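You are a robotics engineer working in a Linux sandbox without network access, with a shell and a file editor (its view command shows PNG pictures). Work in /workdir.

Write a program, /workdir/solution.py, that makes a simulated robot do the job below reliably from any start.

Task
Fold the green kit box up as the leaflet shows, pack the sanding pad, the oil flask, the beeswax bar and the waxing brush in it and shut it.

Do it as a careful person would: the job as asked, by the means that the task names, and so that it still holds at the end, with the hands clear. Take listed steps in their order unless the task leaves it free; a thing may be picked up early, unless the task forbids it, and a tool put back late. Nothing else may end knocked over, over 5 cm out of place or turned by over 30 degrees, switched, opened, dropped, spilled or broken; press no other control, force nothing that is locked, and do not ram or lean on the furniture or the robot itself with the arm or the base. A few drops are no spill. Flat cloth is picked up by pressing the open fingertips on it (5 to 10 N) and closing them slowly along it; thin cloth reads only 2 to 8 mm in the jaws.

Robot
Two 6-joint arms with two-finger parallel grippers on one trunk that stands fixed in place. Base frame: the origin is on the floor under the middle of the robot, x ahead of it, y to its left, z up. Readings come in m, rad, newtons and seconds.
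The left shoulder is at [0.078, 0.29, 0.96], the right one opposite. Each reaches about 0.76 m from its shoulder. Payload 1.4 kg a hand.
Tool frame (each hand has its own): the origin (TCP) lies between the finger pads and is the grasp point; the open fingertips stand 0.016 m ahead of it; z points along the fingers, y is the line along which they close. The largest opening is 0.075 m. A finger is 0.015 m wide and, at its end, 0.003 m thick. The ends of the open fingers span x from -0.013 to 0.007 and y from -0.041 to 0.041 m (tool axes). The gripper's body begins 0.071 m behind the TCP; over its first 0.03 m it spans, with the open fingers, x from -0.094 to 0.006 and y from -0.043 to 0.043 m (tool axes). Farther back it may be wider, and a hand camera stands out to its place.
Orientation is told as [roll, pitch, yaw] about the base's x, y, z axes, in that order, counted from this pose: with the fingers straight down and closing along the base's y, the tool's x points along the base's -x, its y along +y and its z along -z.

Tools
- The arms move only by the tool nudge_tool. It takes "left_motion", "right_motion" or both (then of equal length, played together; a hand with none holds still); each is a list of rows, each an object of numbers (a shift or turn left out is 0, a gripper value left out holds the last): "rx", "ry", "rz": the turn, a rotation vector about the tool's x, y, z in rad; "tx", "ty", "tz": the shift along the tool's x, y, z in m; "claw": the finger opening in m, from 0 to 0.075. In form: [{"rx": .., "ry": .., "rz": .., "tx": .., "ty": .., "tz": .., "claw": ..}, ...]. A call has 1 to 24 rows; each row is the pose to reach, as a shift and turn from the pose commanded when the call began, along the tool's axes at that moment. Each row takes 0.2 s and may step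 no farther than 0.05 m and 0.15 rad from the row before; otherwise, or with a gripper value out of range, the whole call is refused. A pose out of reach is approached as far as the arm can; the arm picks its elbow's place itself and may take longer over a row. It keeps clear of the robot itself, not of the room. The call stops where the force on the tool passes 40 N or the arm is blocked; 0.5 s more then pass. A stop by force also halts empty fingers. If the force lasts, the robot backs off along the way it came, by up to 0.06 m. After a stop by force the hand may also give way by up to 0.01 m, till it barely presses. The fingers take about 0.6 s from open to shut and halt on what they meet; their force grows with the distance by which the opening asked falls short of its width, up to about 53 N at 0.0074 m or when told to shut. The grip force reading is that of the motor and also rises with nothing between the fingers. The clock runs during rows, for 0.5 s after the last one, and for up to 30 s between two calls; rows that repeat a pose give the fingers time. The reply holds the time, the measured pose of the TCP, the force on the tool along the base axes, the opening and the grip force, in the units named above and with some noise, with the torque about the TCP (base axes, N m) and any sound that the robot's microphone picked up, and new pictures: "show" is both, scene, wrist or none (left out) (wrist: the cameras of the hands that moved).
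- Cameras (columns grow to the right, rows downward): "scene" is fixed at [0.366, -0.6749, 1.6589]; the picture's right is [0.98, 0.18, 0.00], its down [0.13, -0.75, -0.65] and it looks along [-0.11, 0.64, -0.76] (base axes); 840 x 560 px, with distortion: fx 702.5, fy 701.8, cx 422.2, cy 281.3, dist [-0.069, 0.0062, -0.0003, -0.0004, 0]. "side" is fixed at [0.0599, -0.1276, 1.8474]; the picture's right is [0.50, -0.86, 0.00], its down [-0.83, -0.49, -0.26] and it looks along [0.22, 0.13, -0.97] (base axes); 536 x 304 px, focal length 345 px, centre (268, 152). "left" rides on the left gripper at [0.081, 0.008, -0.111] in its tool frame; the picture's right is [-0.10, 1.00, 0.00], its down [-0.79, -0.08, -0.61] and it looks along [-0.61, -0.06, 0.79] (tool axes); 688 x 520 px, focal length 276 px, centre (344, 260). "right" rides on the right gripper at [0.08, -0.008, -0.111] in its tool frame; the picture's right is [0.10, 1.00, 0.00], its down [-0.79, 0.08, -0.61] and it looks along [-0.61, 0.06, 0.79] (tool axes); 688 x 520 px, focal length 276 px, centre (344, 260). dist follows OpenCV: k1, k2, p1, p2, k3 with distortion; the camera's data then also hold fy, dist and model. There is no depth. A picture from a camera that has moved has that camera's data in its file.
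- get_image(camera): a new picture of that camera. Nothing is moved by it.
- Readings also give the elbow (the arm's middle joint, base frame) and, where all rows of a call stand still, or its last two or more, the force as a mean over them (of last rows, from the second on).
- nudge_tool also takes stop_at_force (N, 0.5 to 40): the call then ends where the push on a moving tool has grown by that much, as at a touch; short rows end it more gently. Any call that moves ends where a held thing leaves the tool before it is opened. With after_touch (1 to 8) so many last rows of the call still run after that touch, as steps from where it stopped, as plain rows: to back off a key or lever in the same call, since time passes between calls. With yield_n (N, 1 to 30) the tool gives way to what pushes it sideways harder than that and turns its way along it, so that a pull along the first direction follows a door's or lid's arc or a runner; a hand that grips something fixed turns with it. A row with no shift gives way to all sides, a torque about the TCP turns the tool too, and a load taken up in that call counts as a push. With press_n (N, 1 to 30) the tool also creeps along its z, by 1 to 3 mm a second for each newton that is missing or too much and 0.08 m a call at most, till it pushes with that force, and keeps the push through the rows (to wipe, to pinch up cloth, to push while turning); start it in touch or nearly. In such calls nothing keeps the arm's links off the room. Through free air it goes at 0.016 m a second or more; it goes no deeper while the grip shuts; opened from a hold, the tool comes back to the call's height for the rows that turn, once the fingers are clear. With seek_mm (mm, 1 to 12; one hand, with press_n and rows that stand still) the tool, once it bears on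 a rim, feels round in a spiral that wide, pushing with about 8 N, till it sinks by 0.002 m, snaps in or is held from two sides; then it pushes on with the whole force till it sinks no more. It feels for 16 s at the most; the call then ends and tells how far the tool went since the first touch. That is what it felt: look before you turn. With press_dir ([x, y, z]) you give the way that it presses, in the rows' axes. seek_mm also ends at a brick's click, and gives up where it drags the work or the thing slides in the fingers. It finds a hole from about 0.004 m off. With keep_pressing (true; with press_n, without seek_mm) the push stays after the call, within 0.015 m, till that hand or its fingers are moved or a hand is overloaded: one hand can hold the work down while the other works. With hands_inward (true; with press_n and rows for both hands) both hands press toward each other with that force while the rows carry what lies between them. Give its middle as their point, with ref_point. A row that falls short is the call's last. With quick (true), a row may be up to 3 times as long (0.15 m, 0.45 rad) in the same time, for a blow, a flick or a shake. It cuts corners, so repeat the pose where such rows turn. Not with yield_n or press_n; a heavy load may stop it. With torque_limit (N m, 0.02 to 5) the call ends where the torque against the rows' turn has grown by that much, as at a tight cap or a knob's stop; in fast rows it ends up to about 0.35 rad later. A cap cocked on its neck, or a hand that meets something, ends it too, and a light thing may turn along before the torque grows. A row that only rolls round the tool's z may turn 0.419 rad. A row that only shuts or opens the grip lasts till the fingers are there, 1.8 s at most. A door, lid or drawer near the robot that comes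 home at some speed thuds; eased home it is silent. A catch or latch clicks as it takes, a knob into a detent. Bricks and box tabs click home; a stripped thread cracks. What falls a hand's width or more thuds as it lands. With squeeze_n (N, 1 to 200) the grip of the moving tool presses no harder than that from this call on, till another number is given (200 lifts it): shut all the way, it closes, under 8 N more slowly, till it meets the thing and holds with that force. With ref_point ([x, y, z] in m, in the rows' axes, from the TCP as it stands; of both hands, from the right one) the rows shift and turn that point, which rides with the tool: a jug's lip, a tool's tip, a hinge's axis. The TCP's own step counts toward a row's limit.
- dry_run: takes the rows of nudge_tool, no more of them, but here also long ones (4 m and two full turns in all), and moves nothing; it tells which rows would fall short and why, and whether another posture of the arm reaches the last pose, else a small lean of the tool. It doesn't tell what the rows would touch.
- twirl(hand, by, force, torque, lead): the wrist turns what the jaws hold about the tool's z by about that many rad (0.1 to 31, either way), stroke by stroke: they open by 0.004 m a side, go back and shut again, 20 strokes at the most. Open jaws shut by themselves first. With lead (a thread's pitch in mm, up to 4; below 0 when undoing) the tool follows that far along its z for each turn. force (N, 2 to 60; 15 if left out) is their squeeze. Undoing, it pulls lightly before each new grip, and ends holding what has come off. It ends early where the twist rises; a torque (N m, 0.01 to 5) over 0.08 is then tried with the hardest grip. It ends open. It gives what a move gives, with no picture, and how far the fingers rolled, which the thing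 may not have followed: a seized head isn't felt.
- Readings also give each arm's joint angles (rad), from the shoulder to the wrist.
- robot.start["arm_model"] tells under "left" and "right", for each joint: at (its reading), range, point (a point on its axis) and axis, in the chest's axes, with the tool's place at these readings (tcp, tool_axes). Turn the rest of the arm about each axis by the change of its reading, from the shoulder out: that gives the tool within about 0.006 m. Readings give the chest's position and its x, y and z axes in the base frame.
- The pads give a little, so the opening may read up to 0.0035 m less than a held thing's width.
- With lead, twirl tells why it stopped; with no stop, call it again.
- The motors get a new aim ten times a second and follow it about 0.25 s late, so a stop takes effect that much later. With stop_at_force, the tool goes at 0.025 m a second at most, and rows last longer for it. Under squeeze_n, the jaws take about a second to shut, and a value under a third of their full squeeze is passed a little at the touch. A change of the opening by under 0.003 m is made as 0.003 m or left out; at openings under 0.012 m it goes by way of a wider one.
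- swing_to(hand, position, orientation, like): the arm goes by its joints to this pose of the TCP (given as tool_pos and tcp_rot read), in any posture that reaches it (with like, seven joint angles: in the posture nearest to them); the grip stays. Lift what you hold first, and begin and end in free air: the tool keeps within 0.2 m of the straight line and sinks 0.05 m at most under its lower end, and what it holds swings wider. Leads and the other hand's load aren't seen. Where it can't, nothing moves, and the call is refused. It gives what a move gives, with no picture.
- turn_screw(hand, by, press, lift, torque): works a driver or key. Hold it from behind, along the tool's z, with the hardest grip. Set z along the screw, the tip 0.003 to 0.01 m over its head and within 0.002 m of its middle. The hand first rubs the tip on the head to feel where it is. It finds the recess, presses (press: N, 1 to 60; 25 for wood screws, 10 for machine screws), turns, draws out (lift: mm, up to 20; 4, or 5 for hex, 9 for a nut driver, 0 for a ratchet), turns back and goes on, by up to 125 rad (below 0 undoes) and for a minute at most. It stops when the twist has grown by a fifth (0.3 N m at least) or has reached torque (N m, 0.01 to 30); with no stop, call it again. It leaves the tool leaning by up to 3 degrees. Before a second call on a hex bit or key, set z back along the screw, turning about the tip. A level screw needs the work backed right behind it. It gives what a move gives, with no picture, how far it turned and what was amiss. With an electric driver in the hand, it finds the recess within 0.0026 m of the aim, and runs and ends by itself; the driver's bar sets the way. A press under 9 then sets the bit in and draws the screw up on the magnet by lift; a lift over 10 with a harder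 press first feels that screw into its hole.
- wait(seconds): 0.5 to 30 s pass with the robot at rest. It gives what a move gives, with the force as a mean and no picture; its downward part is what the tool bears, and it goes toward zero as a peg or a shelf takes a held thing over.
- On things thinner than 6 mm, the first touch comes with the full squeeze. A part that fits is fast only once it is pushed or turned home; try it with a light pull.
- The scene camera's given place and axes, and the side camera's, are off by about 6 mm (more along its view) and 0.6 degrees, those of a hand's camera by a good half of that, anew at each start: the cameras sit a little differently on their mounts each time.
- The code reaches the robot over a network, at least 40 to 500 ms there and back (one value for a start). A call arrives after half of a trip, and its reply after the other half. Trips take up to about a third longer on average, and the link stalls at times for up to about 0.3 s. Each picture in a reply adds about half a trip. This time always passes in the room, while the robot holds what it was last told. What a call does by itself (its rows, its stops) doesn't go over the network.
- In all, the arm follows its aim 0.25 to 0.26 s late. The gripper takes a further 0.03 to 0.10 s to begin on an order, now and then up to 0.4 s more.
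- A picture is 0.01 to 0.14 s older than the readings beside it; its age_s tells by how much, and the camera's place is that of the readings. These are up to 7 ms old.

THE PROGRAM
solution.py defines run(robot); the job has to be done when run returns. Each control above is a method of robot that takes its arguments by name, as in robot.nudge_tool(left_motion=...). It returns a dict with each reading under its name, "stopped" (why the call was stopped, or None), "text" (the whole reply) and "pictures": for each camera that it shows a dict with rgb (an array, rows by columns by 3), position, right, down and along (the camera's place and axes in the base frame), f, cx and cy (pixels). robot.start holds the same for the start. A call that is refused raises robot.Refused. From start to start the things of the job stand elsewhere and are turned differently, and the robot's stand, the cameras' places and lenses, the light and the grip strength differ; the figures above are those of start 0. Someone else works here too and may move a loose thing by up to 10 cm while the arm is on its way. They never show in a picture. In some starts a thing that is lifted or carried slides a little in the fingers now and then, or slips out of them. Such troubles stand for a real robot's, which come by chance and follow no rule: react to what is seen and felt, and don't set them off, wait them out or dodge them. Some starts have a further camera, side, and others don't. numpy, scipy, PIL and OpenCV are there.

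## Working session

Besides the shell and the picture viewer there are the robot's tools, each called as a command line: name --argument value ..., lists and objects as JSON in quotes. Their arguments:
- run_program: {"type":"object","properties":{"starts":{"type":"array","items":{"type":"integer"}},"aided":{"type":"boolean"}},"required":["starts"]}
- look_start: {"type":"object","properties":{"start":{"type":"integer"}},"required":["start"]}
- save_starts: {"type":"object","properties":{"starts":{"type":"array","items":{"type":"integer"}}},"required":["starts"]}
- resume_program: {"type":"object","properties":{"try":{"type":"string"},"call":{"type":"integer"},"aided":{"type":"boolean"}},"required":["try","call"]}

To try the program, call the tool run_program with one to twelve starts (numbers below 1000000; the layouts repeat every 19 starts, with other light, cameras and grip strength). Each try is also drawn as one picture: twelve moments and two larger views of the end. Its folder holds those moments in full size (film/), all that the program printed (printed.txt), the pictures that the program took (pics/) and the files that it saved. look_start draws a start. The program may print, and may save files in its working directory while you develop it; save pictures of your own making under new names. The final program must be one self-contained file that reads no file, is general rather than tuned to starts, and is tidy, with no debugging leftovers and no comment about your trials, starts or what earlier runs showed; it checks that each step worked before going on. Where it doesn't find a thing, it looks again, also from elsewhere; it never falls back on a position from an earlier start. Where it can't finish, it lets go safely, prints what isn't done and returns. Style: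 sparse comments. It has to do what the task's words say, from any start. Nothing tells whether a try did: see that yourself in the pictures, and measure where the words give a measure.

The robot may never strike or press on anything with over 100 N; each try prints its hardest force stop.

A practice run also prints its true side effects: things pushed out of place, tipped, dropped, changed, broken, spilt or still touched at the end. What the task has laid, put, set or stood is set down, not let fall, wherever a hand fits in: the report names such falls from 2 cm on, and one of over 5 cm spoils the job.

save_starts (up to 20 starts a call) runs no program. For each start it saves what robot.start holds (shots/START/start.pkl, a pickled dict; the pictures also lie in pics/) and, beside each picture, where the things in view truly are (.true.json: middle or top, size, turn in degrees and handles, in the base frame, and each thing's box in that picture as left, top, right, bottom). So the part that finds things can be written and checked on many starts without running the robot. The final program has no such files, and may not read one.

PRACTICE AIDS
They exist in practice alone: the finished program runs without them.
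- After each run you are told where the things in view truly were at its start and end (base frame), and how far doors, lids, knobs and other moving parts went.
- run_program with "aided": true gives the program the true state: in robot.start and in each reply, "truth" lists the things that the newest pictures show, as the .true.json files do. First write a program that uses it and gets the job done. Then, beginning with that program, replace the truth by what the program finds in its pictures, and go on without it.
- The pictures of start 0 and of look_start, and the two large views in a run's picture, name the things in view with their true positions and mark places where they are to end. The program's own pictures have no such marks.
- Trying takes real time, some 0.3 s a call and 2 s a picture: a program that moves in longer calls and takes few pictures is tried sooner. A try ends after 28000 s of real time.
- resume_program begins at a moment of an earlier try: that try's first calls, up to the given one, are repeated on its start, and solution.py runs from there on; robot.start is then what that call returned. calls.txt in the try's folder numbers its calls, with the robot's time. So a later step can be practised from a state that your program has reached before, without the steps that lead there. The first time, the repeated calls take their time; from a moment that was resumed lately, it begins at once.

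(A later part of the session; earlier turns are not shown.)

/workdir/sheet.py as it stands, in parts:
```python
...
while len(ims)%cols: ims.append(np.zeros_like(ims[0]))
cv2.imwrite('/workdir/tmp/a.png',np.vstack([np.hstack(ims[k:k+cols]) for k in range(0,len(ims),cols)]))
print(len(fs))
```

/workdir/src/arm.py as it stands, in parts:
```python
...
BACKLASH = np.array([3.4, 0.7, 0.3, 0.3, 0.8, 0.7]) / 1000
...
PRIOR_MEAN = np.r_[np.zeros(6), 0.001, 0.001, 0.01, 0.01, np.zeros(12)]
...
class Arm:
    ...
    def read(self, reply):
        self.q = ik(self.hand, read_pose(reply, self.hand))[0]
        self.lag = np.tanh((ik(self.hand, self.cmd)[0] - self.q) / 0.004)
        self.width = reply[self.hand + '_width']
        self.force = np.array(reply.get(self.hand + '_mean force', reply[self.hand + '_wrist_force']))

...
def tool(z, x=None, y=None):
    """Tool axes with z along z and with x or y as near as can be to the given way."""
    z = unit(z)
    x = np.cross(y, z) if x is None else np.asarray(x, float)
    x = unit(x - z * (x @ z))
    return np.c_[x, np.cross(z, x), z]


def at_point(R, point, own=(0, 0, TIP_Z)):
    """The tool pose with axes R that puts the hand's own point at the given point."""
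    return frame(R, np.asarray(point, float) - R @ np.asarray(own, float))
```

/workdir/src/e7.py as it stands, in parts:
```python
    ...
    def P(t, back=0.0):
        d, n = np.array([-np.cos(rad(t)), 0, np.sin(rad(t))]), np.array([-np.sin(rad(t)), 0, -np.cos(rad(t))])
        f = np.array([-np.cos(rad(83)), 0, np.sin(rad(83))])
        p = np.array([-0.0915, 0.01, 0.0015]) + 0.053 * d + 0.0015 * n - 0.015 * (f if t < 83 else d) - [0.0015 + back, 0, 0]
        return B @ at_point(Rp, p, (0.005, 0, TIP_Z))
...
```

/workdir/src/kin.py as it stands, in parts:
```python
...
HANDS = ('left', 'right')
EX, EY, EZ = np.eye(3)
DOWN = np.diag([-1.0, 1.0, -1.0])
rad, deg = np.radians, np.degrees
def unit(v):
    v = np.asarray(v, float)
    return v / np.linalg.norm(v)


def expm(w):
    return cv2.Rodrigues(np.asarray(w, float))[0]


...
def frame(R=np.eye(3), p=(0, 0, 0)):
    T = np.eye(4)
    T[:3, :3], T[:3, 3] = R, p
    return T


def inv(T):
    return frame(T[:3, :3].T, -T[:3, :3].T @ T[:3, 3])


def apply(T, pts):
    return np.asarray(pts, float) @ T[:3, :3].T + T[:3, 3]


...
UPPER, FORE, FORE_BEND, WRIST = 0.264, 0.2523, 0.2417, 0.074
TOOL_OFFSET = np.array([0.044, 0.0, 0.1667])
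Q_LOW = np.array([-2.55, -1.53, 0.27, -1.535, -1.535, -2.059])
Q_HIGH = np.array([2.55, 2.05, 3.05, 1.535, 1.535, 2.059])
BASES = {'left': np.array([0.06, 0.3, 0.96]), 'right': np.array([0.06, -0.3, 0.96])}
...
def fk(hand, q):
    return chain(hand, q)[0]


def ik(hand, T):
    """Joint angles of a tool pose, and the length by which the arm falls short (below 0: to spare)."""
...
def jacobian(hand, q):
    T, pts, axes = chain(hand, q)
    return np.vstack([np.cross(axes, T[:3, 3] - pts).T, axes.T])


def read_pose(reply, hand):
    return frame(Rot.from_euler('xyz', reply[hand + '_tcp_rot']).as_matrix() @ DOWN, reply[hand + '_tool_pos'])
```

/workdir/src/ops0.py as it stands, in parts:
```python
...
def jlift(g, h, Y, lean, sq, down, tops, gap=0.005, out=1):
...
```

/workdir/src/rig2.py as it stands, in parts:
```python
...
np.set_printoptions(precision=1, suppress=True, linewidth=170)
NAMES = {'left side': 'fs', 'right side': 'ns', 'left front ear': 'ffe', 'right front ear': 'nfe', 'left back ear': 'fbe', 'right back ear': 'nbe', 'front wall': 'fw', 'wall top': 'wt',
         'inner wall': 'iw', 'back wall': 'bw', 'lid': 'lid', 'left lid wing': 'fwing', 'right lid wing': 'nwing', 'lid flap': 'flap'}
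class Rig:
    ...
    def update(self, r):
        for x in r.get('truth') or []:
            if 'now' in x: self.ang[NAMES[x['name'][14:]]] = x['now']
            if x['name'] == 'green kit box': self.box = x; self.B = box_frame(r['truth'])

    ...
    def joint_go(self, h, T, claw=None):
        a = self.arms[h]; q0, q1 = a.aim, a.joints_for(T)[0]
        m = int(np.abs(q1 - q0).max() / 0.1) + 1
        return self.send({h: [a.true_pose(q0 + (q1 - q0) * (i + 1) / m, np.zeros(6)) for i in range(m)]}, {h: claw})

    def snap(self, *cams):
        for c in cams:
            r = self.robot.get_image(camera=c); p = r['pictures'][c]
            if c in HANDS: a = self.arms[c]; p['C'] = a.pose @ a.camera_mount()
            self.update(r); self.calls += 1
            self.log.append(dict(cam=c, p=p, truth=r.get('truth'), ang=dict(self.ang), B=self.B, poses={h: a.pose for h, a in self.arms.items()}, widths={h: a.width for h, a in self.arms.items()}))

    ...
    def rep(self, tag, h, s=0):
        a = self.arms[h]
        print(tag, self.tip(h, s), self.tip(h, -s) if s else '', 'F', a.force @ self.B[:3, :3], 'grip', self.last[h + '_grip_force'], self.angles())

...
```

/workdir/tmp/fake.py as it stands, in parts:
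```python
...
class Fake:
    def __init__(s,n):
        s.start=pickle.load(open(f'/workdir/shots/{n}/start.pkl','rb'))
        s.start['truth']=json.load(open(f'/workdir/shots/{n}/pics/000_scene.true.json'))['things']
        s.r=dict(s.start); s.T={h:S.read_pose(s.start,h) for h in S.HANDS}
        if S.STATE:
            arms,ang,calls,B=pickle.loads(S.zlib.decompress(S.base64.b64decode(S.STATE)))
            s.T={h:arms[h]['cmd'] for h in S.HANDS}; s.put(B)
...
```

```bash
cd /workdir; cat > sim.py <<'E'
# offline replica of the robot and box, for developing motions
import numpy as np, mujoco, cv2, pickle, json, glob
exec(open('/workdir/src/kin.py').read())
K = np.array([75, 75, 80, 14, 12, 10.]); FR = np.array([4.5, 12, 10, 7.5, 7.5, 7]) / 1000 * K
F = lambda v: ' '.join(f'{x:.6g}' for x in np.ravel(v))
def rect(x0, x1, y0, y1): return [(x0, y0), (x1, y0), (x1, y1), (x0, y1)]
def mir(p, s): return [(s * x, y) for x, y in p]
WING = [(87.1, -134), (96, -136), (105.5, -142.3), (114.5, -152.8), (123.3, -166.5), (131.8, -183), (131.8, -242.4), (87.1, -259.5)]
# name: parent, pivot, axis, outline, crease length
PAN = {'base': (None, (0, 0), None, rect(-91.5, 91.5, -74.1, 74.1), 0)}
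for s, n, m in ((1, 'left', 'f'), (-1, 'right', 'n')):
    PAN[n + ' side'] = ('base', (s * 91.5, 0), (0, -s, 0), mir(rect(91.5, 144.6, -72.2, 72.2), s), 144)
    for t, e in ((1, 'front'), (-1, 'back')):
        PAN[f'{n} {e} ear'] = (n + ' side', (0, t * 70.8), (t, 0, 0), mir([(95, t * 70.8), (142.6, t * 70.8), (142.6, t * 112), (132.7, t * 131), (95, t * 131)], s), 47.6)
PAN['front wall'] = ('base', (0, 74.1), (1, 0, 0), rect(-92.8, 92.8, 74.1, 127), 183)
PAN['wall top'] = ('front wall', (0, 127), (1, 0, 0), rect(-88.8, 88.8, 127, 134), 177)
PAN['inner wall'] = ('wall top', (0, 134), (1, 0, 0), [(-88.6, 134), (88.6, 134), (85.3, 185.3), (-85.3, 185.3)], 177)
PAN['back wall'] = ('base', (0, -74.1), (-1, 0, 0), rect(-91.8, 91.8, -127.1, -74.1), 183)
PAN['lid'] = ('back wall', (0, -127.1), (-1, 0, 0), rect(-87.1, 87.1, -264.9, -127.1), 174)
for s, n in ((1, 'left'), (-1, 'right')): PAN[n + ' lid wing'] = ('lid', (s * 87.1, 0), (0, -s, 0), mir(WING, s), 125)
PAN['lid flap'] = ('lid', (0, -264.9), (-1, 0, 0), [(-82, -264.9), (82, -264.9), (71.5, -309.4), (-71.5, -309.4)], 164)
PROFILE = [(16, -3, 1.5), (-13, -25, 6), (-36, -48, 14), (-55, -92, 21), (-71, -92, 21)]
ITEMS = {'sanding pad': (66, 40, 18), 'oil flask': (71, 36, 19), 'beeswax bar': (60, 34, 18), 'waxing brush': (68, 28, 19)}

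def layout(n):
    D = {}
    for f in glob.glob(f'/workdir/shots/{n}/pics/*.true.json'):
        for x in json.load(open(f))['things']: D[x['name']] = x
    return D
EDGE = [0.165, .215, .18, .32, .245, .215, .26, .2, .175, .185, .275, .275, .225, .215, .19, .268, .22, .315, .185]

def build(n, P):
    D = layout(n); meshes = []
    def mesh(v): meshes.append(f'<mesh name="m{len(meshes)}" vertex="{F(v)}"/>'); return f'type="mesh" mesh="m{len(meshes) - 1}"'
    def panel(name):
        par, piv, ax, out, L = PAN[name]
        area = cv2.contourArea(np.array(out, 'f4')) * 1e-6
        if len(out) == 4 and out[0][0] == out[3][0] and out[1][0] == out[2][0]:
            o = np.array(out) / 1000; g = f'type="box" pos="{F(o.mean(0))} 0" size="{F(np.ptp(o, axis=0) / 2)} 0.0015"'
        else: g = mesh([(x / 1000, y / 1000, z) for x, y in out for z in (-.0015, .0015)])
        s = f'<geom name="{name}" {g} mass="{area * 0.55}" friction="{P["card"]}" contype="1" conaffinity="7"/>'
        s += ''.join(f'<body name="{k}"><joint name="{k}" pos="{v[1][0] / 1000} {v[1][1] / 1000} 0" axis="{F(v[2])}" stiffness="{P["k"] * v[4] / 1000}" damping="{0.02 * v[4] / 1000}" armature="2e-5" range="-60 {P["top"]}"/>{panel(k)}</body>' for k, v in PAN.items() if v[0] == name)
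        return s
    b = D['green kit box']
    w = f'<body name="base" pos="{b["centre"][0]} {b["centre"][1]} 0.7415" euler="0 0 {b["yaw"] + 180}"><freejoint/>{panel("base")}</body>'
    for k, v in ITEMS.items():
        x = D.get(k)
        w += f'<body name="{k}" pos="{F(x["centre"][:2])} {0.74 + v[2] / 2000}" euler="0 0 {x["yaw"]}"><freejoint/><geom name="{k}" type="box" size="{F(np.array(v) / 2000)}" mass="0.035" friction="0.5" contype="1" conaffinity="7"/></body>'
    act = eq = ''
    for i, h in enumerate(HANDS):
        c = f'contype="{2 << i}" conaffinity="{1 + (4 >> i)}" friction="{P["finger"]}"'
        J = lambda j, ax: f'<joint name="{h}{j}" axis="{ax}" armature="0.03" damping="{K[j] / 14}" frictionloss="{FR[j]}" solimpfriction="0.9999 0.9999 0.001" solreffriction="0.004 1" range="{deg(Q_LOW[j]) - 3} {deg(Q_HIGH[j]) + 3}"/>'
        fing = ''
        for s in (1, -1):
            fing += f'<body name="{h}f{s}" gravcomp="1"><joint name="{h}f{s}" type="slide" axis="0 {s} 0" range="0 0.0375" armature="1" damping="300"/>'
            for A, B in zip(PROFILE[:-1], PROFILE[1:]):
                fing += f'<geom name="{h} finger{s}_{A[0]}" {mesh([(x / 1000, s * y / 1000, z / 1000) for z, bk, t in (A, B) for x in (7, bk) for y in (0, t)])} mass="0.02" {c}/>'
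            fing += '</body>'
        fe = FORE * np.array([-np.sin(FORE_BEND), 0, np.cos(FORE_BEND)])
        w += f'''<body pos="{F(BASES[h])}" gravcomp="1">{J(0, "0 0 1")}<geom size=".04" mass=".2" contype="0" conaffinity="0"/>
<body pos="0.02 0 0" gravcomp="1">{J(1, "0 1 0")}<geom name="{h} upper" type="capsule" fromto="0 0 0 0 0 {UPPER}" size=".035" mass="1.4" {c}/>
<body pos="0 0 {UPPER}" gravcomp="1">{J(2, "0 1 0")}<geom name="{h} fore" type="capsule" fromto="0 0 0 {F(fe)}" size=".035" mass="1" {c}/>
<body pos="{F(fe)}" gravcomp="1">{J(3, "0 1 0")}<geom name="{h} wrist" size=".042" mass=".45" {c}/><geom name="{h} motor" type="cylinder" fromto="-0.085 0 {WRIST} -0.035 0 {WRIST}" size=".032" mass=".3" {c}/>
<body pos="0 0 {WRIST}" gravcomp="1">{J(4, "1 0 0")}<geom size=".03" mass=".3" contype="0" conaffinity="0"/>
<body gravcomp="1">{J(5, "0 0 1")}<geom name="{h} tube" type="cylinder" fromto="0 0 -0.03 0 0 0.066" size=".029" mass=".4" {c}/>
<body name="{h}" pos="{F(TOOL_OFFSET)}" gravcomp="1"><geom name="{h} body" type="box" pos="-0.044 0 -0.086" size=".05 .043 .015" mass=".2" {c}/>
<geom name="{h} stalk" type="box" pos="0.03 0 -0.123" size=".045 .006 .006" mass=".01" {c}/><geom name="{h} camera" type="box" pos="0.087 0 -0.12" euler="0 -38 0" size=".013 .021 .012" mass=".03" {c}/>{fing}</body></body></body></body></body></body></body>'''
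        act += ''.join(f'<position joint="{h}{j}" kp="{K[j]}"/>' for j in range(6)) + f'<motor joint="{h}f1"/>'
        eq += f'<joint joint1="{h}f1" joint2="{h}f-1" solref="0.004 1" solimp="0.99 0.999 0.001"/>'
    xe = EDGE[n]
    xml = f'''<mujoco><option timestep="0.002" integrator="implicitfast" cone="elliptic" impratio="20" noslip_iterations="{P["noslip"]}"><flag multiccd="enable"/></option>
<default><geom solref="0.005 1" solimp="0.97 0.995 0.001"/></default><asset>{"".join(meshes)}</asset>
<worldbody><geom name="table" type="box" pos="{xe + .3} 0.2 0.72" size=".3 .7 .02" friction="{P["table"]}" contype="1" conaffinity="7"/>
<geom name="leaflet" type="box" pos="{xe + .37 + .085} 0.05 0.87" euler="0 33 0" size=".002 .21 .155" contype="1" conaffinity="7"/>{w}</worldbody><actuator>{act}</actuator><equality>{eq}</equality></mujoco>'''
    return mujoco.MjModel.from_xml_string(xml)

class Sim:
    class Refused(Exception): pass
    def __init__(s, n, **P):
        s.P = P = dict(dict(card=0.5, table=0.55, finger=1.1, k=2.3, top=178, noslip=2, ratio=0.56), **P)
        s.m = m = build(n, P); s.d = d = mujoco.MjData(m)
        st = pickle.load(open(f'/workdir/shots/{n}/start.pkl', 'rb'))
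        s.iq = {h: [m.joint(f'{h}{j}').qposadr[0] for j in range(6)] for h in HANDS}
        s.ig = {h: [m.joint(f'{h}f{j}').qposadr[0] for j in (1, -1)] for h in HANDS}
        s.names = list(PAN)[1:]; s.ih = np.array([m.joint(k).qposadr[0] for k in s.names])
        s.cmd, s.aim, s.now, s.claw, s.squeeze, s.grip = {}, {}, {}, {}, {}, {}
        for h in HANDS:
            s.cmd[h] = read_pose(st, h); s.aim[h] = ik(h, s.cmd[h])[0]; s.now[h] = s.aim[h].copy(); d.qpos[s.iq[h]] = s.aim[h]; d.qpos[s.ig[h]] = 0.0375; s.claw[h] = 0.075; s.squeeze[h] = 53
        s.touch = {}; s.frames = []; s.film = 0; s.latched = False; s.calls = 0
        s.run(0.1); s.start = dict(s.reply(), pictures=st['pictures'])
    def __getstate__(s): return s.__dict__
    def run(s, T):
        m, d = s.m, s.d
        for _ in range(int(round(T / 0.01))):
            for i, h in enumerate(HANDS):
                s.now[h] += (s.aim[h] - s.now[h]) * 0.1; d.ctrl[7 * i:7 * i + 6] = s.now[h]
                s.grip[h] = np.clip((s.claw[h] - 2 * d.qpos[s.ig[h][0]] - (0.008 if s.claw[h] == 0 else 0)) * 7200, -s.squeeze[h], 30); d.ctrl[7 * i + 6] = 2 * s.grip[h]
            mujoco.mj_step(m, d, 5)
            th = d.qpos[s.ih]; r = m.qpos_spring[s.ih]
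            m.qpos_spring[s.ih] = r + 0.02 * (np.maximum(np.maximum(s.P['ratio'] * (th - rad(12)), 0) * (th > rad(12)) - r, 0) * (th > r) - np.maximum(r - th - rad(10), 0))
            if not s.latched:
                k = s.names.index('inner wall'); b = inv(s.pose('base')) @ s.pose('inner wall')
                p = apply(b, [0, 0.187, 0])
                if p[1] > 0.0655 and p[2] < 0.004 and th[k] > 1.2:
                    s.latched = True; s.clicked = True
                    for n in ('front wall', 'wall top', 'inner wall'): m.jnt_range[m.joint(n).id] = rad([88.5, 91.5])
            if int(round(d.time * 100)) % 10 == 0:
                for c in d.contact:
                    a, b = m.geom(c.geom1).name, m.geom(c.geom2).name
                    for x, y in ((a, b), (b, a)):
                        if x.split()[0] in HANDS and x not in PAN: s.touch[x.replace('finger-1', 'finger').replace('finger1', 'finger'), y] = d.time
            if s.film and int(round(d.time * 100)) % s.film == 0: s.frames.append(s.shot())
    def pose(s, name): b = s.d.body(name); return frame(b.xmat.reshape(3, 3), b.xpos)
    def reply(s):
        r = dict(time=round(s.d.time, 2), stopped=None, text='sound: click' if getattr(s, 'clicked', 0) else '', pictures={}); s.clicked = False
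        for h in HANDS:
            q = s.d.qpos[s.iq[h]]; T = fk(h, q); W = np.linalg.solve(jacobian(h, q).T, -K * (s.now[h] - q))
            r.update({h + '_tool_pos': T[:3, 3], h + '_tcp_rot': Rot.from_matrix(T[:3, :3] @ DOWN.T).as_euler('xyz'), h + '_wrist_force': W[:3], h + '_torque': W[3:],
                      h + '_width': 2 * s.d.qpos[s.ig[h][0]], h + '_grip_force': round(max(0, -s.grip[h]), 1)})
        B = s.pose('base')
        r['truth'] = [dict(name='green kit box', centre=B[:3, 3].round(4).tolist(), yaw=deg(np.arctan2(B[1, 0], B[0, 0])) + 180, tilt=round(deg(np.arccos(min(1, B[2, 2])))))]
        r['truth'] += [dict(name='green kit box ' + k, now=deg(a)) for k, a in zip(s.names, s.d.qpos[s.ih])]
        for k in ITEMS: T = s.pose(k); r['truth'].append(dict(name=k, centre=T[:3, 3].round(4).tolist(), yaw=deg(np.arctan2(T[1, 0], T[0, 0]))))
        return r
    def nudge_tool(s, left_motion=None, right_motion=None, squeeze_n=None, **kw):
        rows = {h: v for h, v in zip(HANDS, (left_motion, right_motion)) if v}; base = dict(s.cmd); s.calls += 1
        for h in rows:
            if squeeze_n: s.squeeze[h] = min(squeeze_n, 53)
        for i in range(len(next(iter(rows.values())))):
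            prev = dict(s.aim); new = {}
            for h, v in rows.items():
                r = v[i]; s.cmd[h] = base[h] @ frame(expm([r.get('r' + c, 0) for c in 'xyz']), [r.get('t' + c, 0) for c in 'xyz'])
                new[h] = ik(h, s.cmd[h])[0]; s.claw[h] = r.get('claw', s.claw[h])
            for t in (.25, .5, .75, 1):
                for h in new: s.aim[h] = prev[h] + (new[h] - prev[h]) * t
                s.run(0.05)
        s.run(0.5); r = s.reply(); s.run(0.2)
        for h in rows:
            if np.linalg.norm(r[h + '_wrist_force']) > 38: print('!! FORCE', h, r[h + '_wrist_force'])
        return r
    def wait(s, seconds): s.run(seconds); return s.reply()
    def get_image(s, camera): s.frames.append(s.shot()); return dict(s.reply(), pictures={camera: {}})
    def shot(s):
        m, d = s.m, s.d
        return dict(t=d.time, pos=d.geom_xpos.copy(), mat=d.geom_xmat.copy(), B=s.pose('base'))
    def solids(s):
        from scipy.spatial import ConvexHull
        m = s.m; out = []
        for g in range(m.ngeom):
            n = m.geom(g).name; t = m.geom_type[g]; z = m.geom_size[g]
            if n in ('', 'table', 'leaflet'): continue
            if t == 6: v = np.array([(x, y, w) for x in (-1, 1) for y in (-1, 1) for w in (-1, 1)]) * z
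            elif t == 7: i = m.geom_dataid[g]; v = m.mesh_vert[m.mesh_vertadr[i]:][:m.mesh_vertnum[i]]
            else: v = np.array([(z[0] * np.cos(a), z[0] * np.sin(a), w * (z[1] if t != 2 else z[0])) for a in np.arange(8) * np.pi / 4 for w in (-1, 1)])
            H = ConvexHull(v)
            col = (60, 170, 80) if n in PAN else (200, 120, 60) if n in ITEMS else (120, 120, 230) if n.startswith('left') else (230, 150, 120)
            out.append((g, v, H.simplices, H.equations[:, :3], np.array(col)))
        return out
    def draw(s, frames, views=((-60, 30),), size=300, span=0.42, centre=(0, -0.03, 0.06), cols=6, out='/workdir/tmp/a.png'):
        S = s.solids(); tiles = []
        for az, el in views:
          for f in frames:
            e = np.array([np.cos(rad(el)) * np.cos(rad(az)), np.cos(rad(el)) * np.sin(rad(az)), np.sin(rad(el))]); r = unit(np.cross(EZ, e)) if el < 89.9 else -EY
            B = frames[0]['B']; yaw = expm(EZ * np.arctan2(B[1, 0], B[0, 0])); V = np.array([r, np.cross(r, e), e]) @ yaw.T; c = np.r_[B[:2, 3], 0.74] + yaw @ centre
            im = np.full((size, size, 3), 235, 'u1'); zb = np.full((size, size), -9.)
            for g, v, tri, nrm, col in S:
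                R = f['mat'][g].reshape(3, 3); p = (v @ R.T + f['pos'][g] - c) @ V.T; p[:, :2] = p[:, :2] / span * size + size / 2; nn = nrm @ R.T @ V.T
                for t, n in zip(tri, nn):
                    if n[2] < 0.02: continue
                    q = p[t]; lo = np.maximum(q[:, :2].min(0).astype(int), 0); hi = np.minimum(q[:, :2].max(0).astype(int) + 2, size)
                    if (hi <= lo).any(): continue
                    mk = np.zeros((hi[1] - lo[1], hi[0] - lo[0]), 'u1'); cv2.fillConvexPoly(mk, ((q[:, :2] - lo) * 16).astype('i4'), 1, shift=4)
                    yy, xx = np.mgrid[lo[1]:hi[1], lo[0]:hi[0]]; z = np.clip(q[0, 2] - (n[0] * (xx - q[0, 0]) + n[1] * (yy - q[0, 1])) / n[2] * span / size, q[:, 2].min(), q[:, 2].max())
                    sub = zb[lo[1]:hi[1], lo[0]:hi[0]]; ok = (mk > 0) & (z > sub); sub[ok] = z[ok]
                    im[lo[1]:hi[1], lo[0]:hi[0]][ok] = col * (0.62 + 0.38 * n @ unit([.5, -.7, .5]))
            cv2.putText(im, f"{f['t']:.1f}", (3, 14), 0, .45, (0, 0, 0)); im[-1] = 0; im[:, -1] = 0; tiles.append(im)
        while len(tiles) % cols: tiles.append(tiles[0] * 0)
        cv2.imwrite(out, np.vstack([np.hstack(tiles[i:i + cols]) for i in range(0, len(tiles), cols)]))
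E
cat > tmp/s1.py <<'E'
import sys,time,os; sys.path.insert(0,'/workdir'); os.chdir('/workdir/tmp')
import sim
for f in 'kin vis0 arm geo rig2 ops0'.split(): exec(open(f'/workdir/src/{f}.py').read())
BACKLASH*=0; PRIOR_MEAN[6:10]=0
r=sim.Sim(15); g=Rig(r); t=time.time()
g.joint_go('left', g.B @ at_point(tool(-EZ, x=EY), [-0.11, 0.0, 0.06]), 0.075)
r.film=100
for lean,sq,down,tops in ((0,6,12,(9,19)),(0,10,16,(9,19)),(25,12,16,(20,40))): jlift(g,'left',0.0,lean,sq,down,tops,out=-1)
print(time.time()-t,r.d.time,r.touch)
r.draw(r.frames[-12:],views=((-90,10),),span=.3,centre=(-.08,0,.08))
E
python3 tmp/s1.py
```

```text
J lean 0 sq 6 down 12 [-149.4    4.1    0.1] [-74.6   3.9   3. ] F [ 1.6  0.4 14.6] grip 0  | 0.4369 0.067 166
 squeeze [-144.5    4.1    0.1] [-74.7   3.9   2.8] F [ 1.6  0.2 14.6] grip 6.0  | 0.4345 0.068 166
 th 9 [-144.     4.1    8.2] [-74.7   4.    3. ] F [-6.9  2.2 13.3] grip 6.0 ns=9 | 0.4341 0.0681 166
 th 19 [-142.     4.2   17.4] [-74.7   4.    3.2] F [-7.7  2.4 13.2] grip 6.0 ns=19 | 0.4338 0.0682 166
 up ns=3 | 0.4338 0.0682 166
J lean 0 sq 10 down 16 [-149.8    3.2    0.1] [-75.    3.2   3. ] F [ 1.6  0.3 18.7] grip 0 ns=3 | 0.4337 0.0683 166
 squeeze [-144.3    3.4    0.1] [-75.4   3.3   2.7] F [ 1.4 -0.1 18.7] grip 10.0 ns=3 | 0.4304 0.0694 167
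 th 9 [-143.8    3.4    8.2] [-75.5   3.3   3. ] F [-6.8  2.1 17.3] grip 10.0 ns=11 | 0.43 0.0696 167
 th 19 [-141.6    3.4   17.4] [-75.5   3.3   3.2] F [-7.5  2.3 17.2] grip 10.0 ns=22 | 0.4294 0.0698 167
 up ns=4 | 0.4294 0.0698 167
J lean 25 sq 12 down 16 [-150.6   -4.3    3. ] [-75.7  -4.3   5.8] F [ 0.6 -0.8 20.1] grip 0 ns=4 | 0.4295 0.0698 167
 squeeze [-144.3   -4.4    3.1] [-75.7  -4.4   5.6] F [ 0.6 -0.7 20. ] grip 12.0 ns=4 | 0.4266 0.0711 167
 th 20 [-140.4   -4.3   21. ] [-75.   -4.5   6. ] F [-7.6  0.1 17.8] grip 12.0 ns=24 | 0.4255 0.0715 167
 th 40 [-97.5  -4.   12.7] [-83.5  -4.3   6.2] F [-4.9  0.4 12.6] grip 12.0 ns=12 | 0.4276 0.0709 167
 up ns=12 | 0.4282 0.0708 167
10.409473180770874 39.60000000000243 {('left finger_16', 'table'): 31.69999999999331, ('left finger_16', 'base'): 38.60000000000121, ('left finger_16', 'right side'): 36.2999999999984}
```

View /workdir/tmp/a.png

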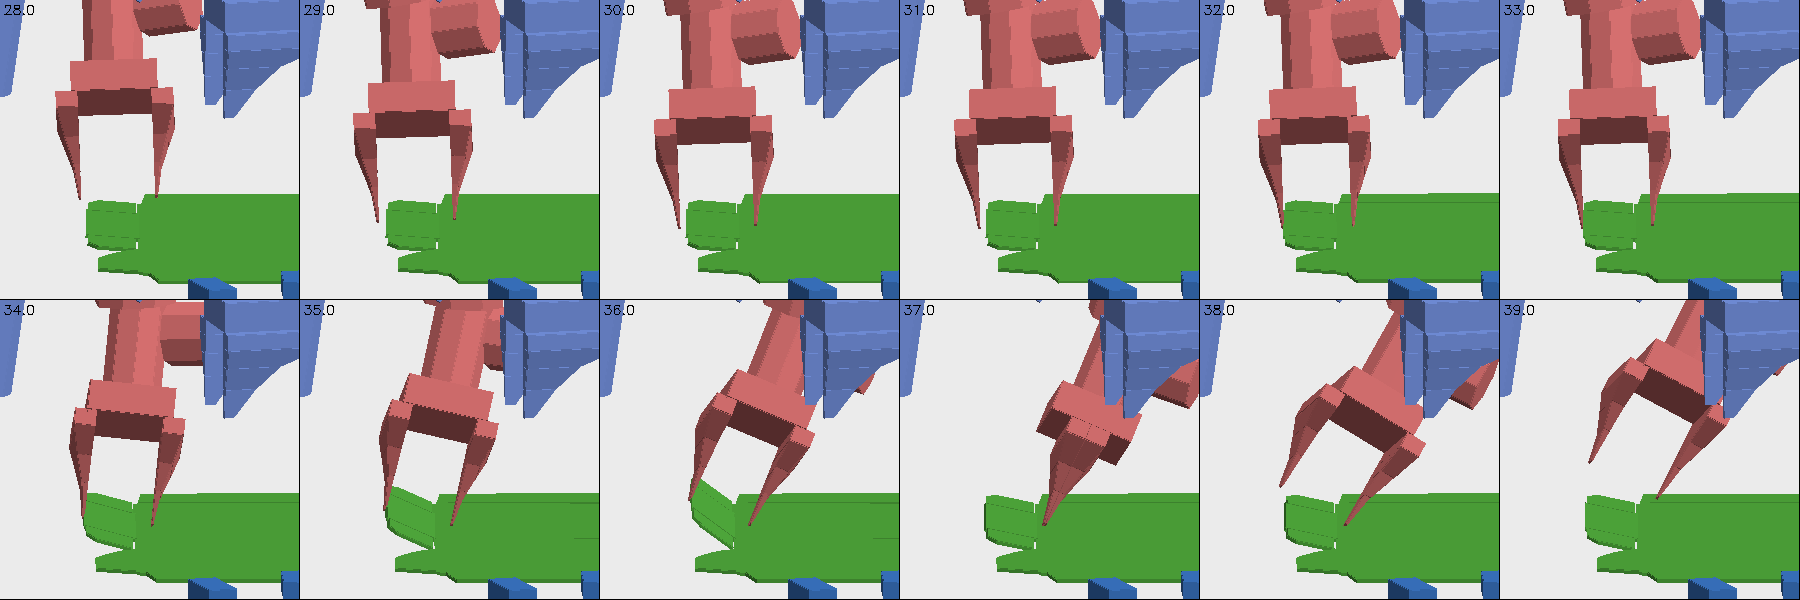

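```bash
cd /workdir && ls -la && ls src tmp runs && wc -l src/*.py sim.py && cat mk.sh res.sh
```

```text
total 92
drwxr-xr-x  9 agent agent  4096 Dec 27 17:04 .
drwxr-xr-x 22 root  root   4096 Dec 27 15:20 ..
drwxr-xr-x  2 agent agent  4096 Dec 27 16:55 __pycache__
-rwxr-xr-x  1 agent agent   112 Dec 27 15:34 mk.sh
drwxr-xr-x  2 agent agent  4096 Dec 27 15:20 pics
-rwxr-xr-x  1 agent agent   191 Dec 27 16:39 res.sh
drwxr-xr-x 16 agent agent  4096 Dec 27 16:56 runs
-rw-r--r--  1 agent agent   984 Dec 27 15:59 sheet.py
drwxr-xr-x 21 agent agent  4096 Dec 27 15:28 shots
-rw-r--r--  1 agent agent 14566 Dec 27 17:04 sim.py
-rw-r--r--  1 agent agent 25436 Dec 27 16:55 solution.py
drwxr-xr-x  2 agent agent  4096 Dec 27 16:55 src
drwxr-xr-x  3 agent agent  4096 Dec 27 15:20 start0
drwxr-xr-x  2 agent agent  4096 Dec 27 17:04 tmp
runs:
002_start0
003_start15
003_start9
004_start15
005_start15
006_start15
007_start15
008_start15
009_start15
010_start15
011_start15
012_start15
013_start15
014_start15

src:
arm.py
caldata.py
e1.py
e2.py
e3.py
e4.py
e5.py
e6.py
e7.py
geo.py
kin.py
ops0.py
rig0.py
rig1.py
rig2.py
vis0.py

tmp:
a.png
avg.py
cal.pkl
cal.py
ck_dragged_16.txt
ck_dragged_9.txt
ck_held_106.txt
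ck_held_72.txt
ck_near_101.txt
ck_near_129.txt
ck_near_183.txt
ck_tried_51.txt
ck_tried_58.txt
err.py
fake.py
geo.py
hand.py
m0.png
m1.png
m2.png
m3.png
m4.png
offcal.py
rect.py
s1.py
t.py
tips.py
top.py
   96 src/arm.py
    2 src/caldata.py
   37 src/e1.py
   51 src/e2.py
   53 src/e3.py
   57 src/e4.py
   43 src/e5.py
   37 src/e6.py
   30 src/e7.py
   27 src/geo.py
   95 src/kin.py
   40 src/ops0.py
   51 src/rig0.py
   69 src/rig1.py
  102 src/rig2.py
   70 src/vis0.py
  178 sim.py
 1038 total
#!/bin/bash
cd /workdir; for f in "$@"; do cat src/$f.py; done > solution.py; python3 -m py_compile solution.py
#!/bin/bash
# res.sh RUN MARK files... : build with a saved state
f=$(ls /workdir/runs/$1*/ck_$2_*.txt); echo $f; shift 2
cd /workdir; ./mk.sh "$@"; echo "STATE = '$(cat $f)'" >> solution.py
```

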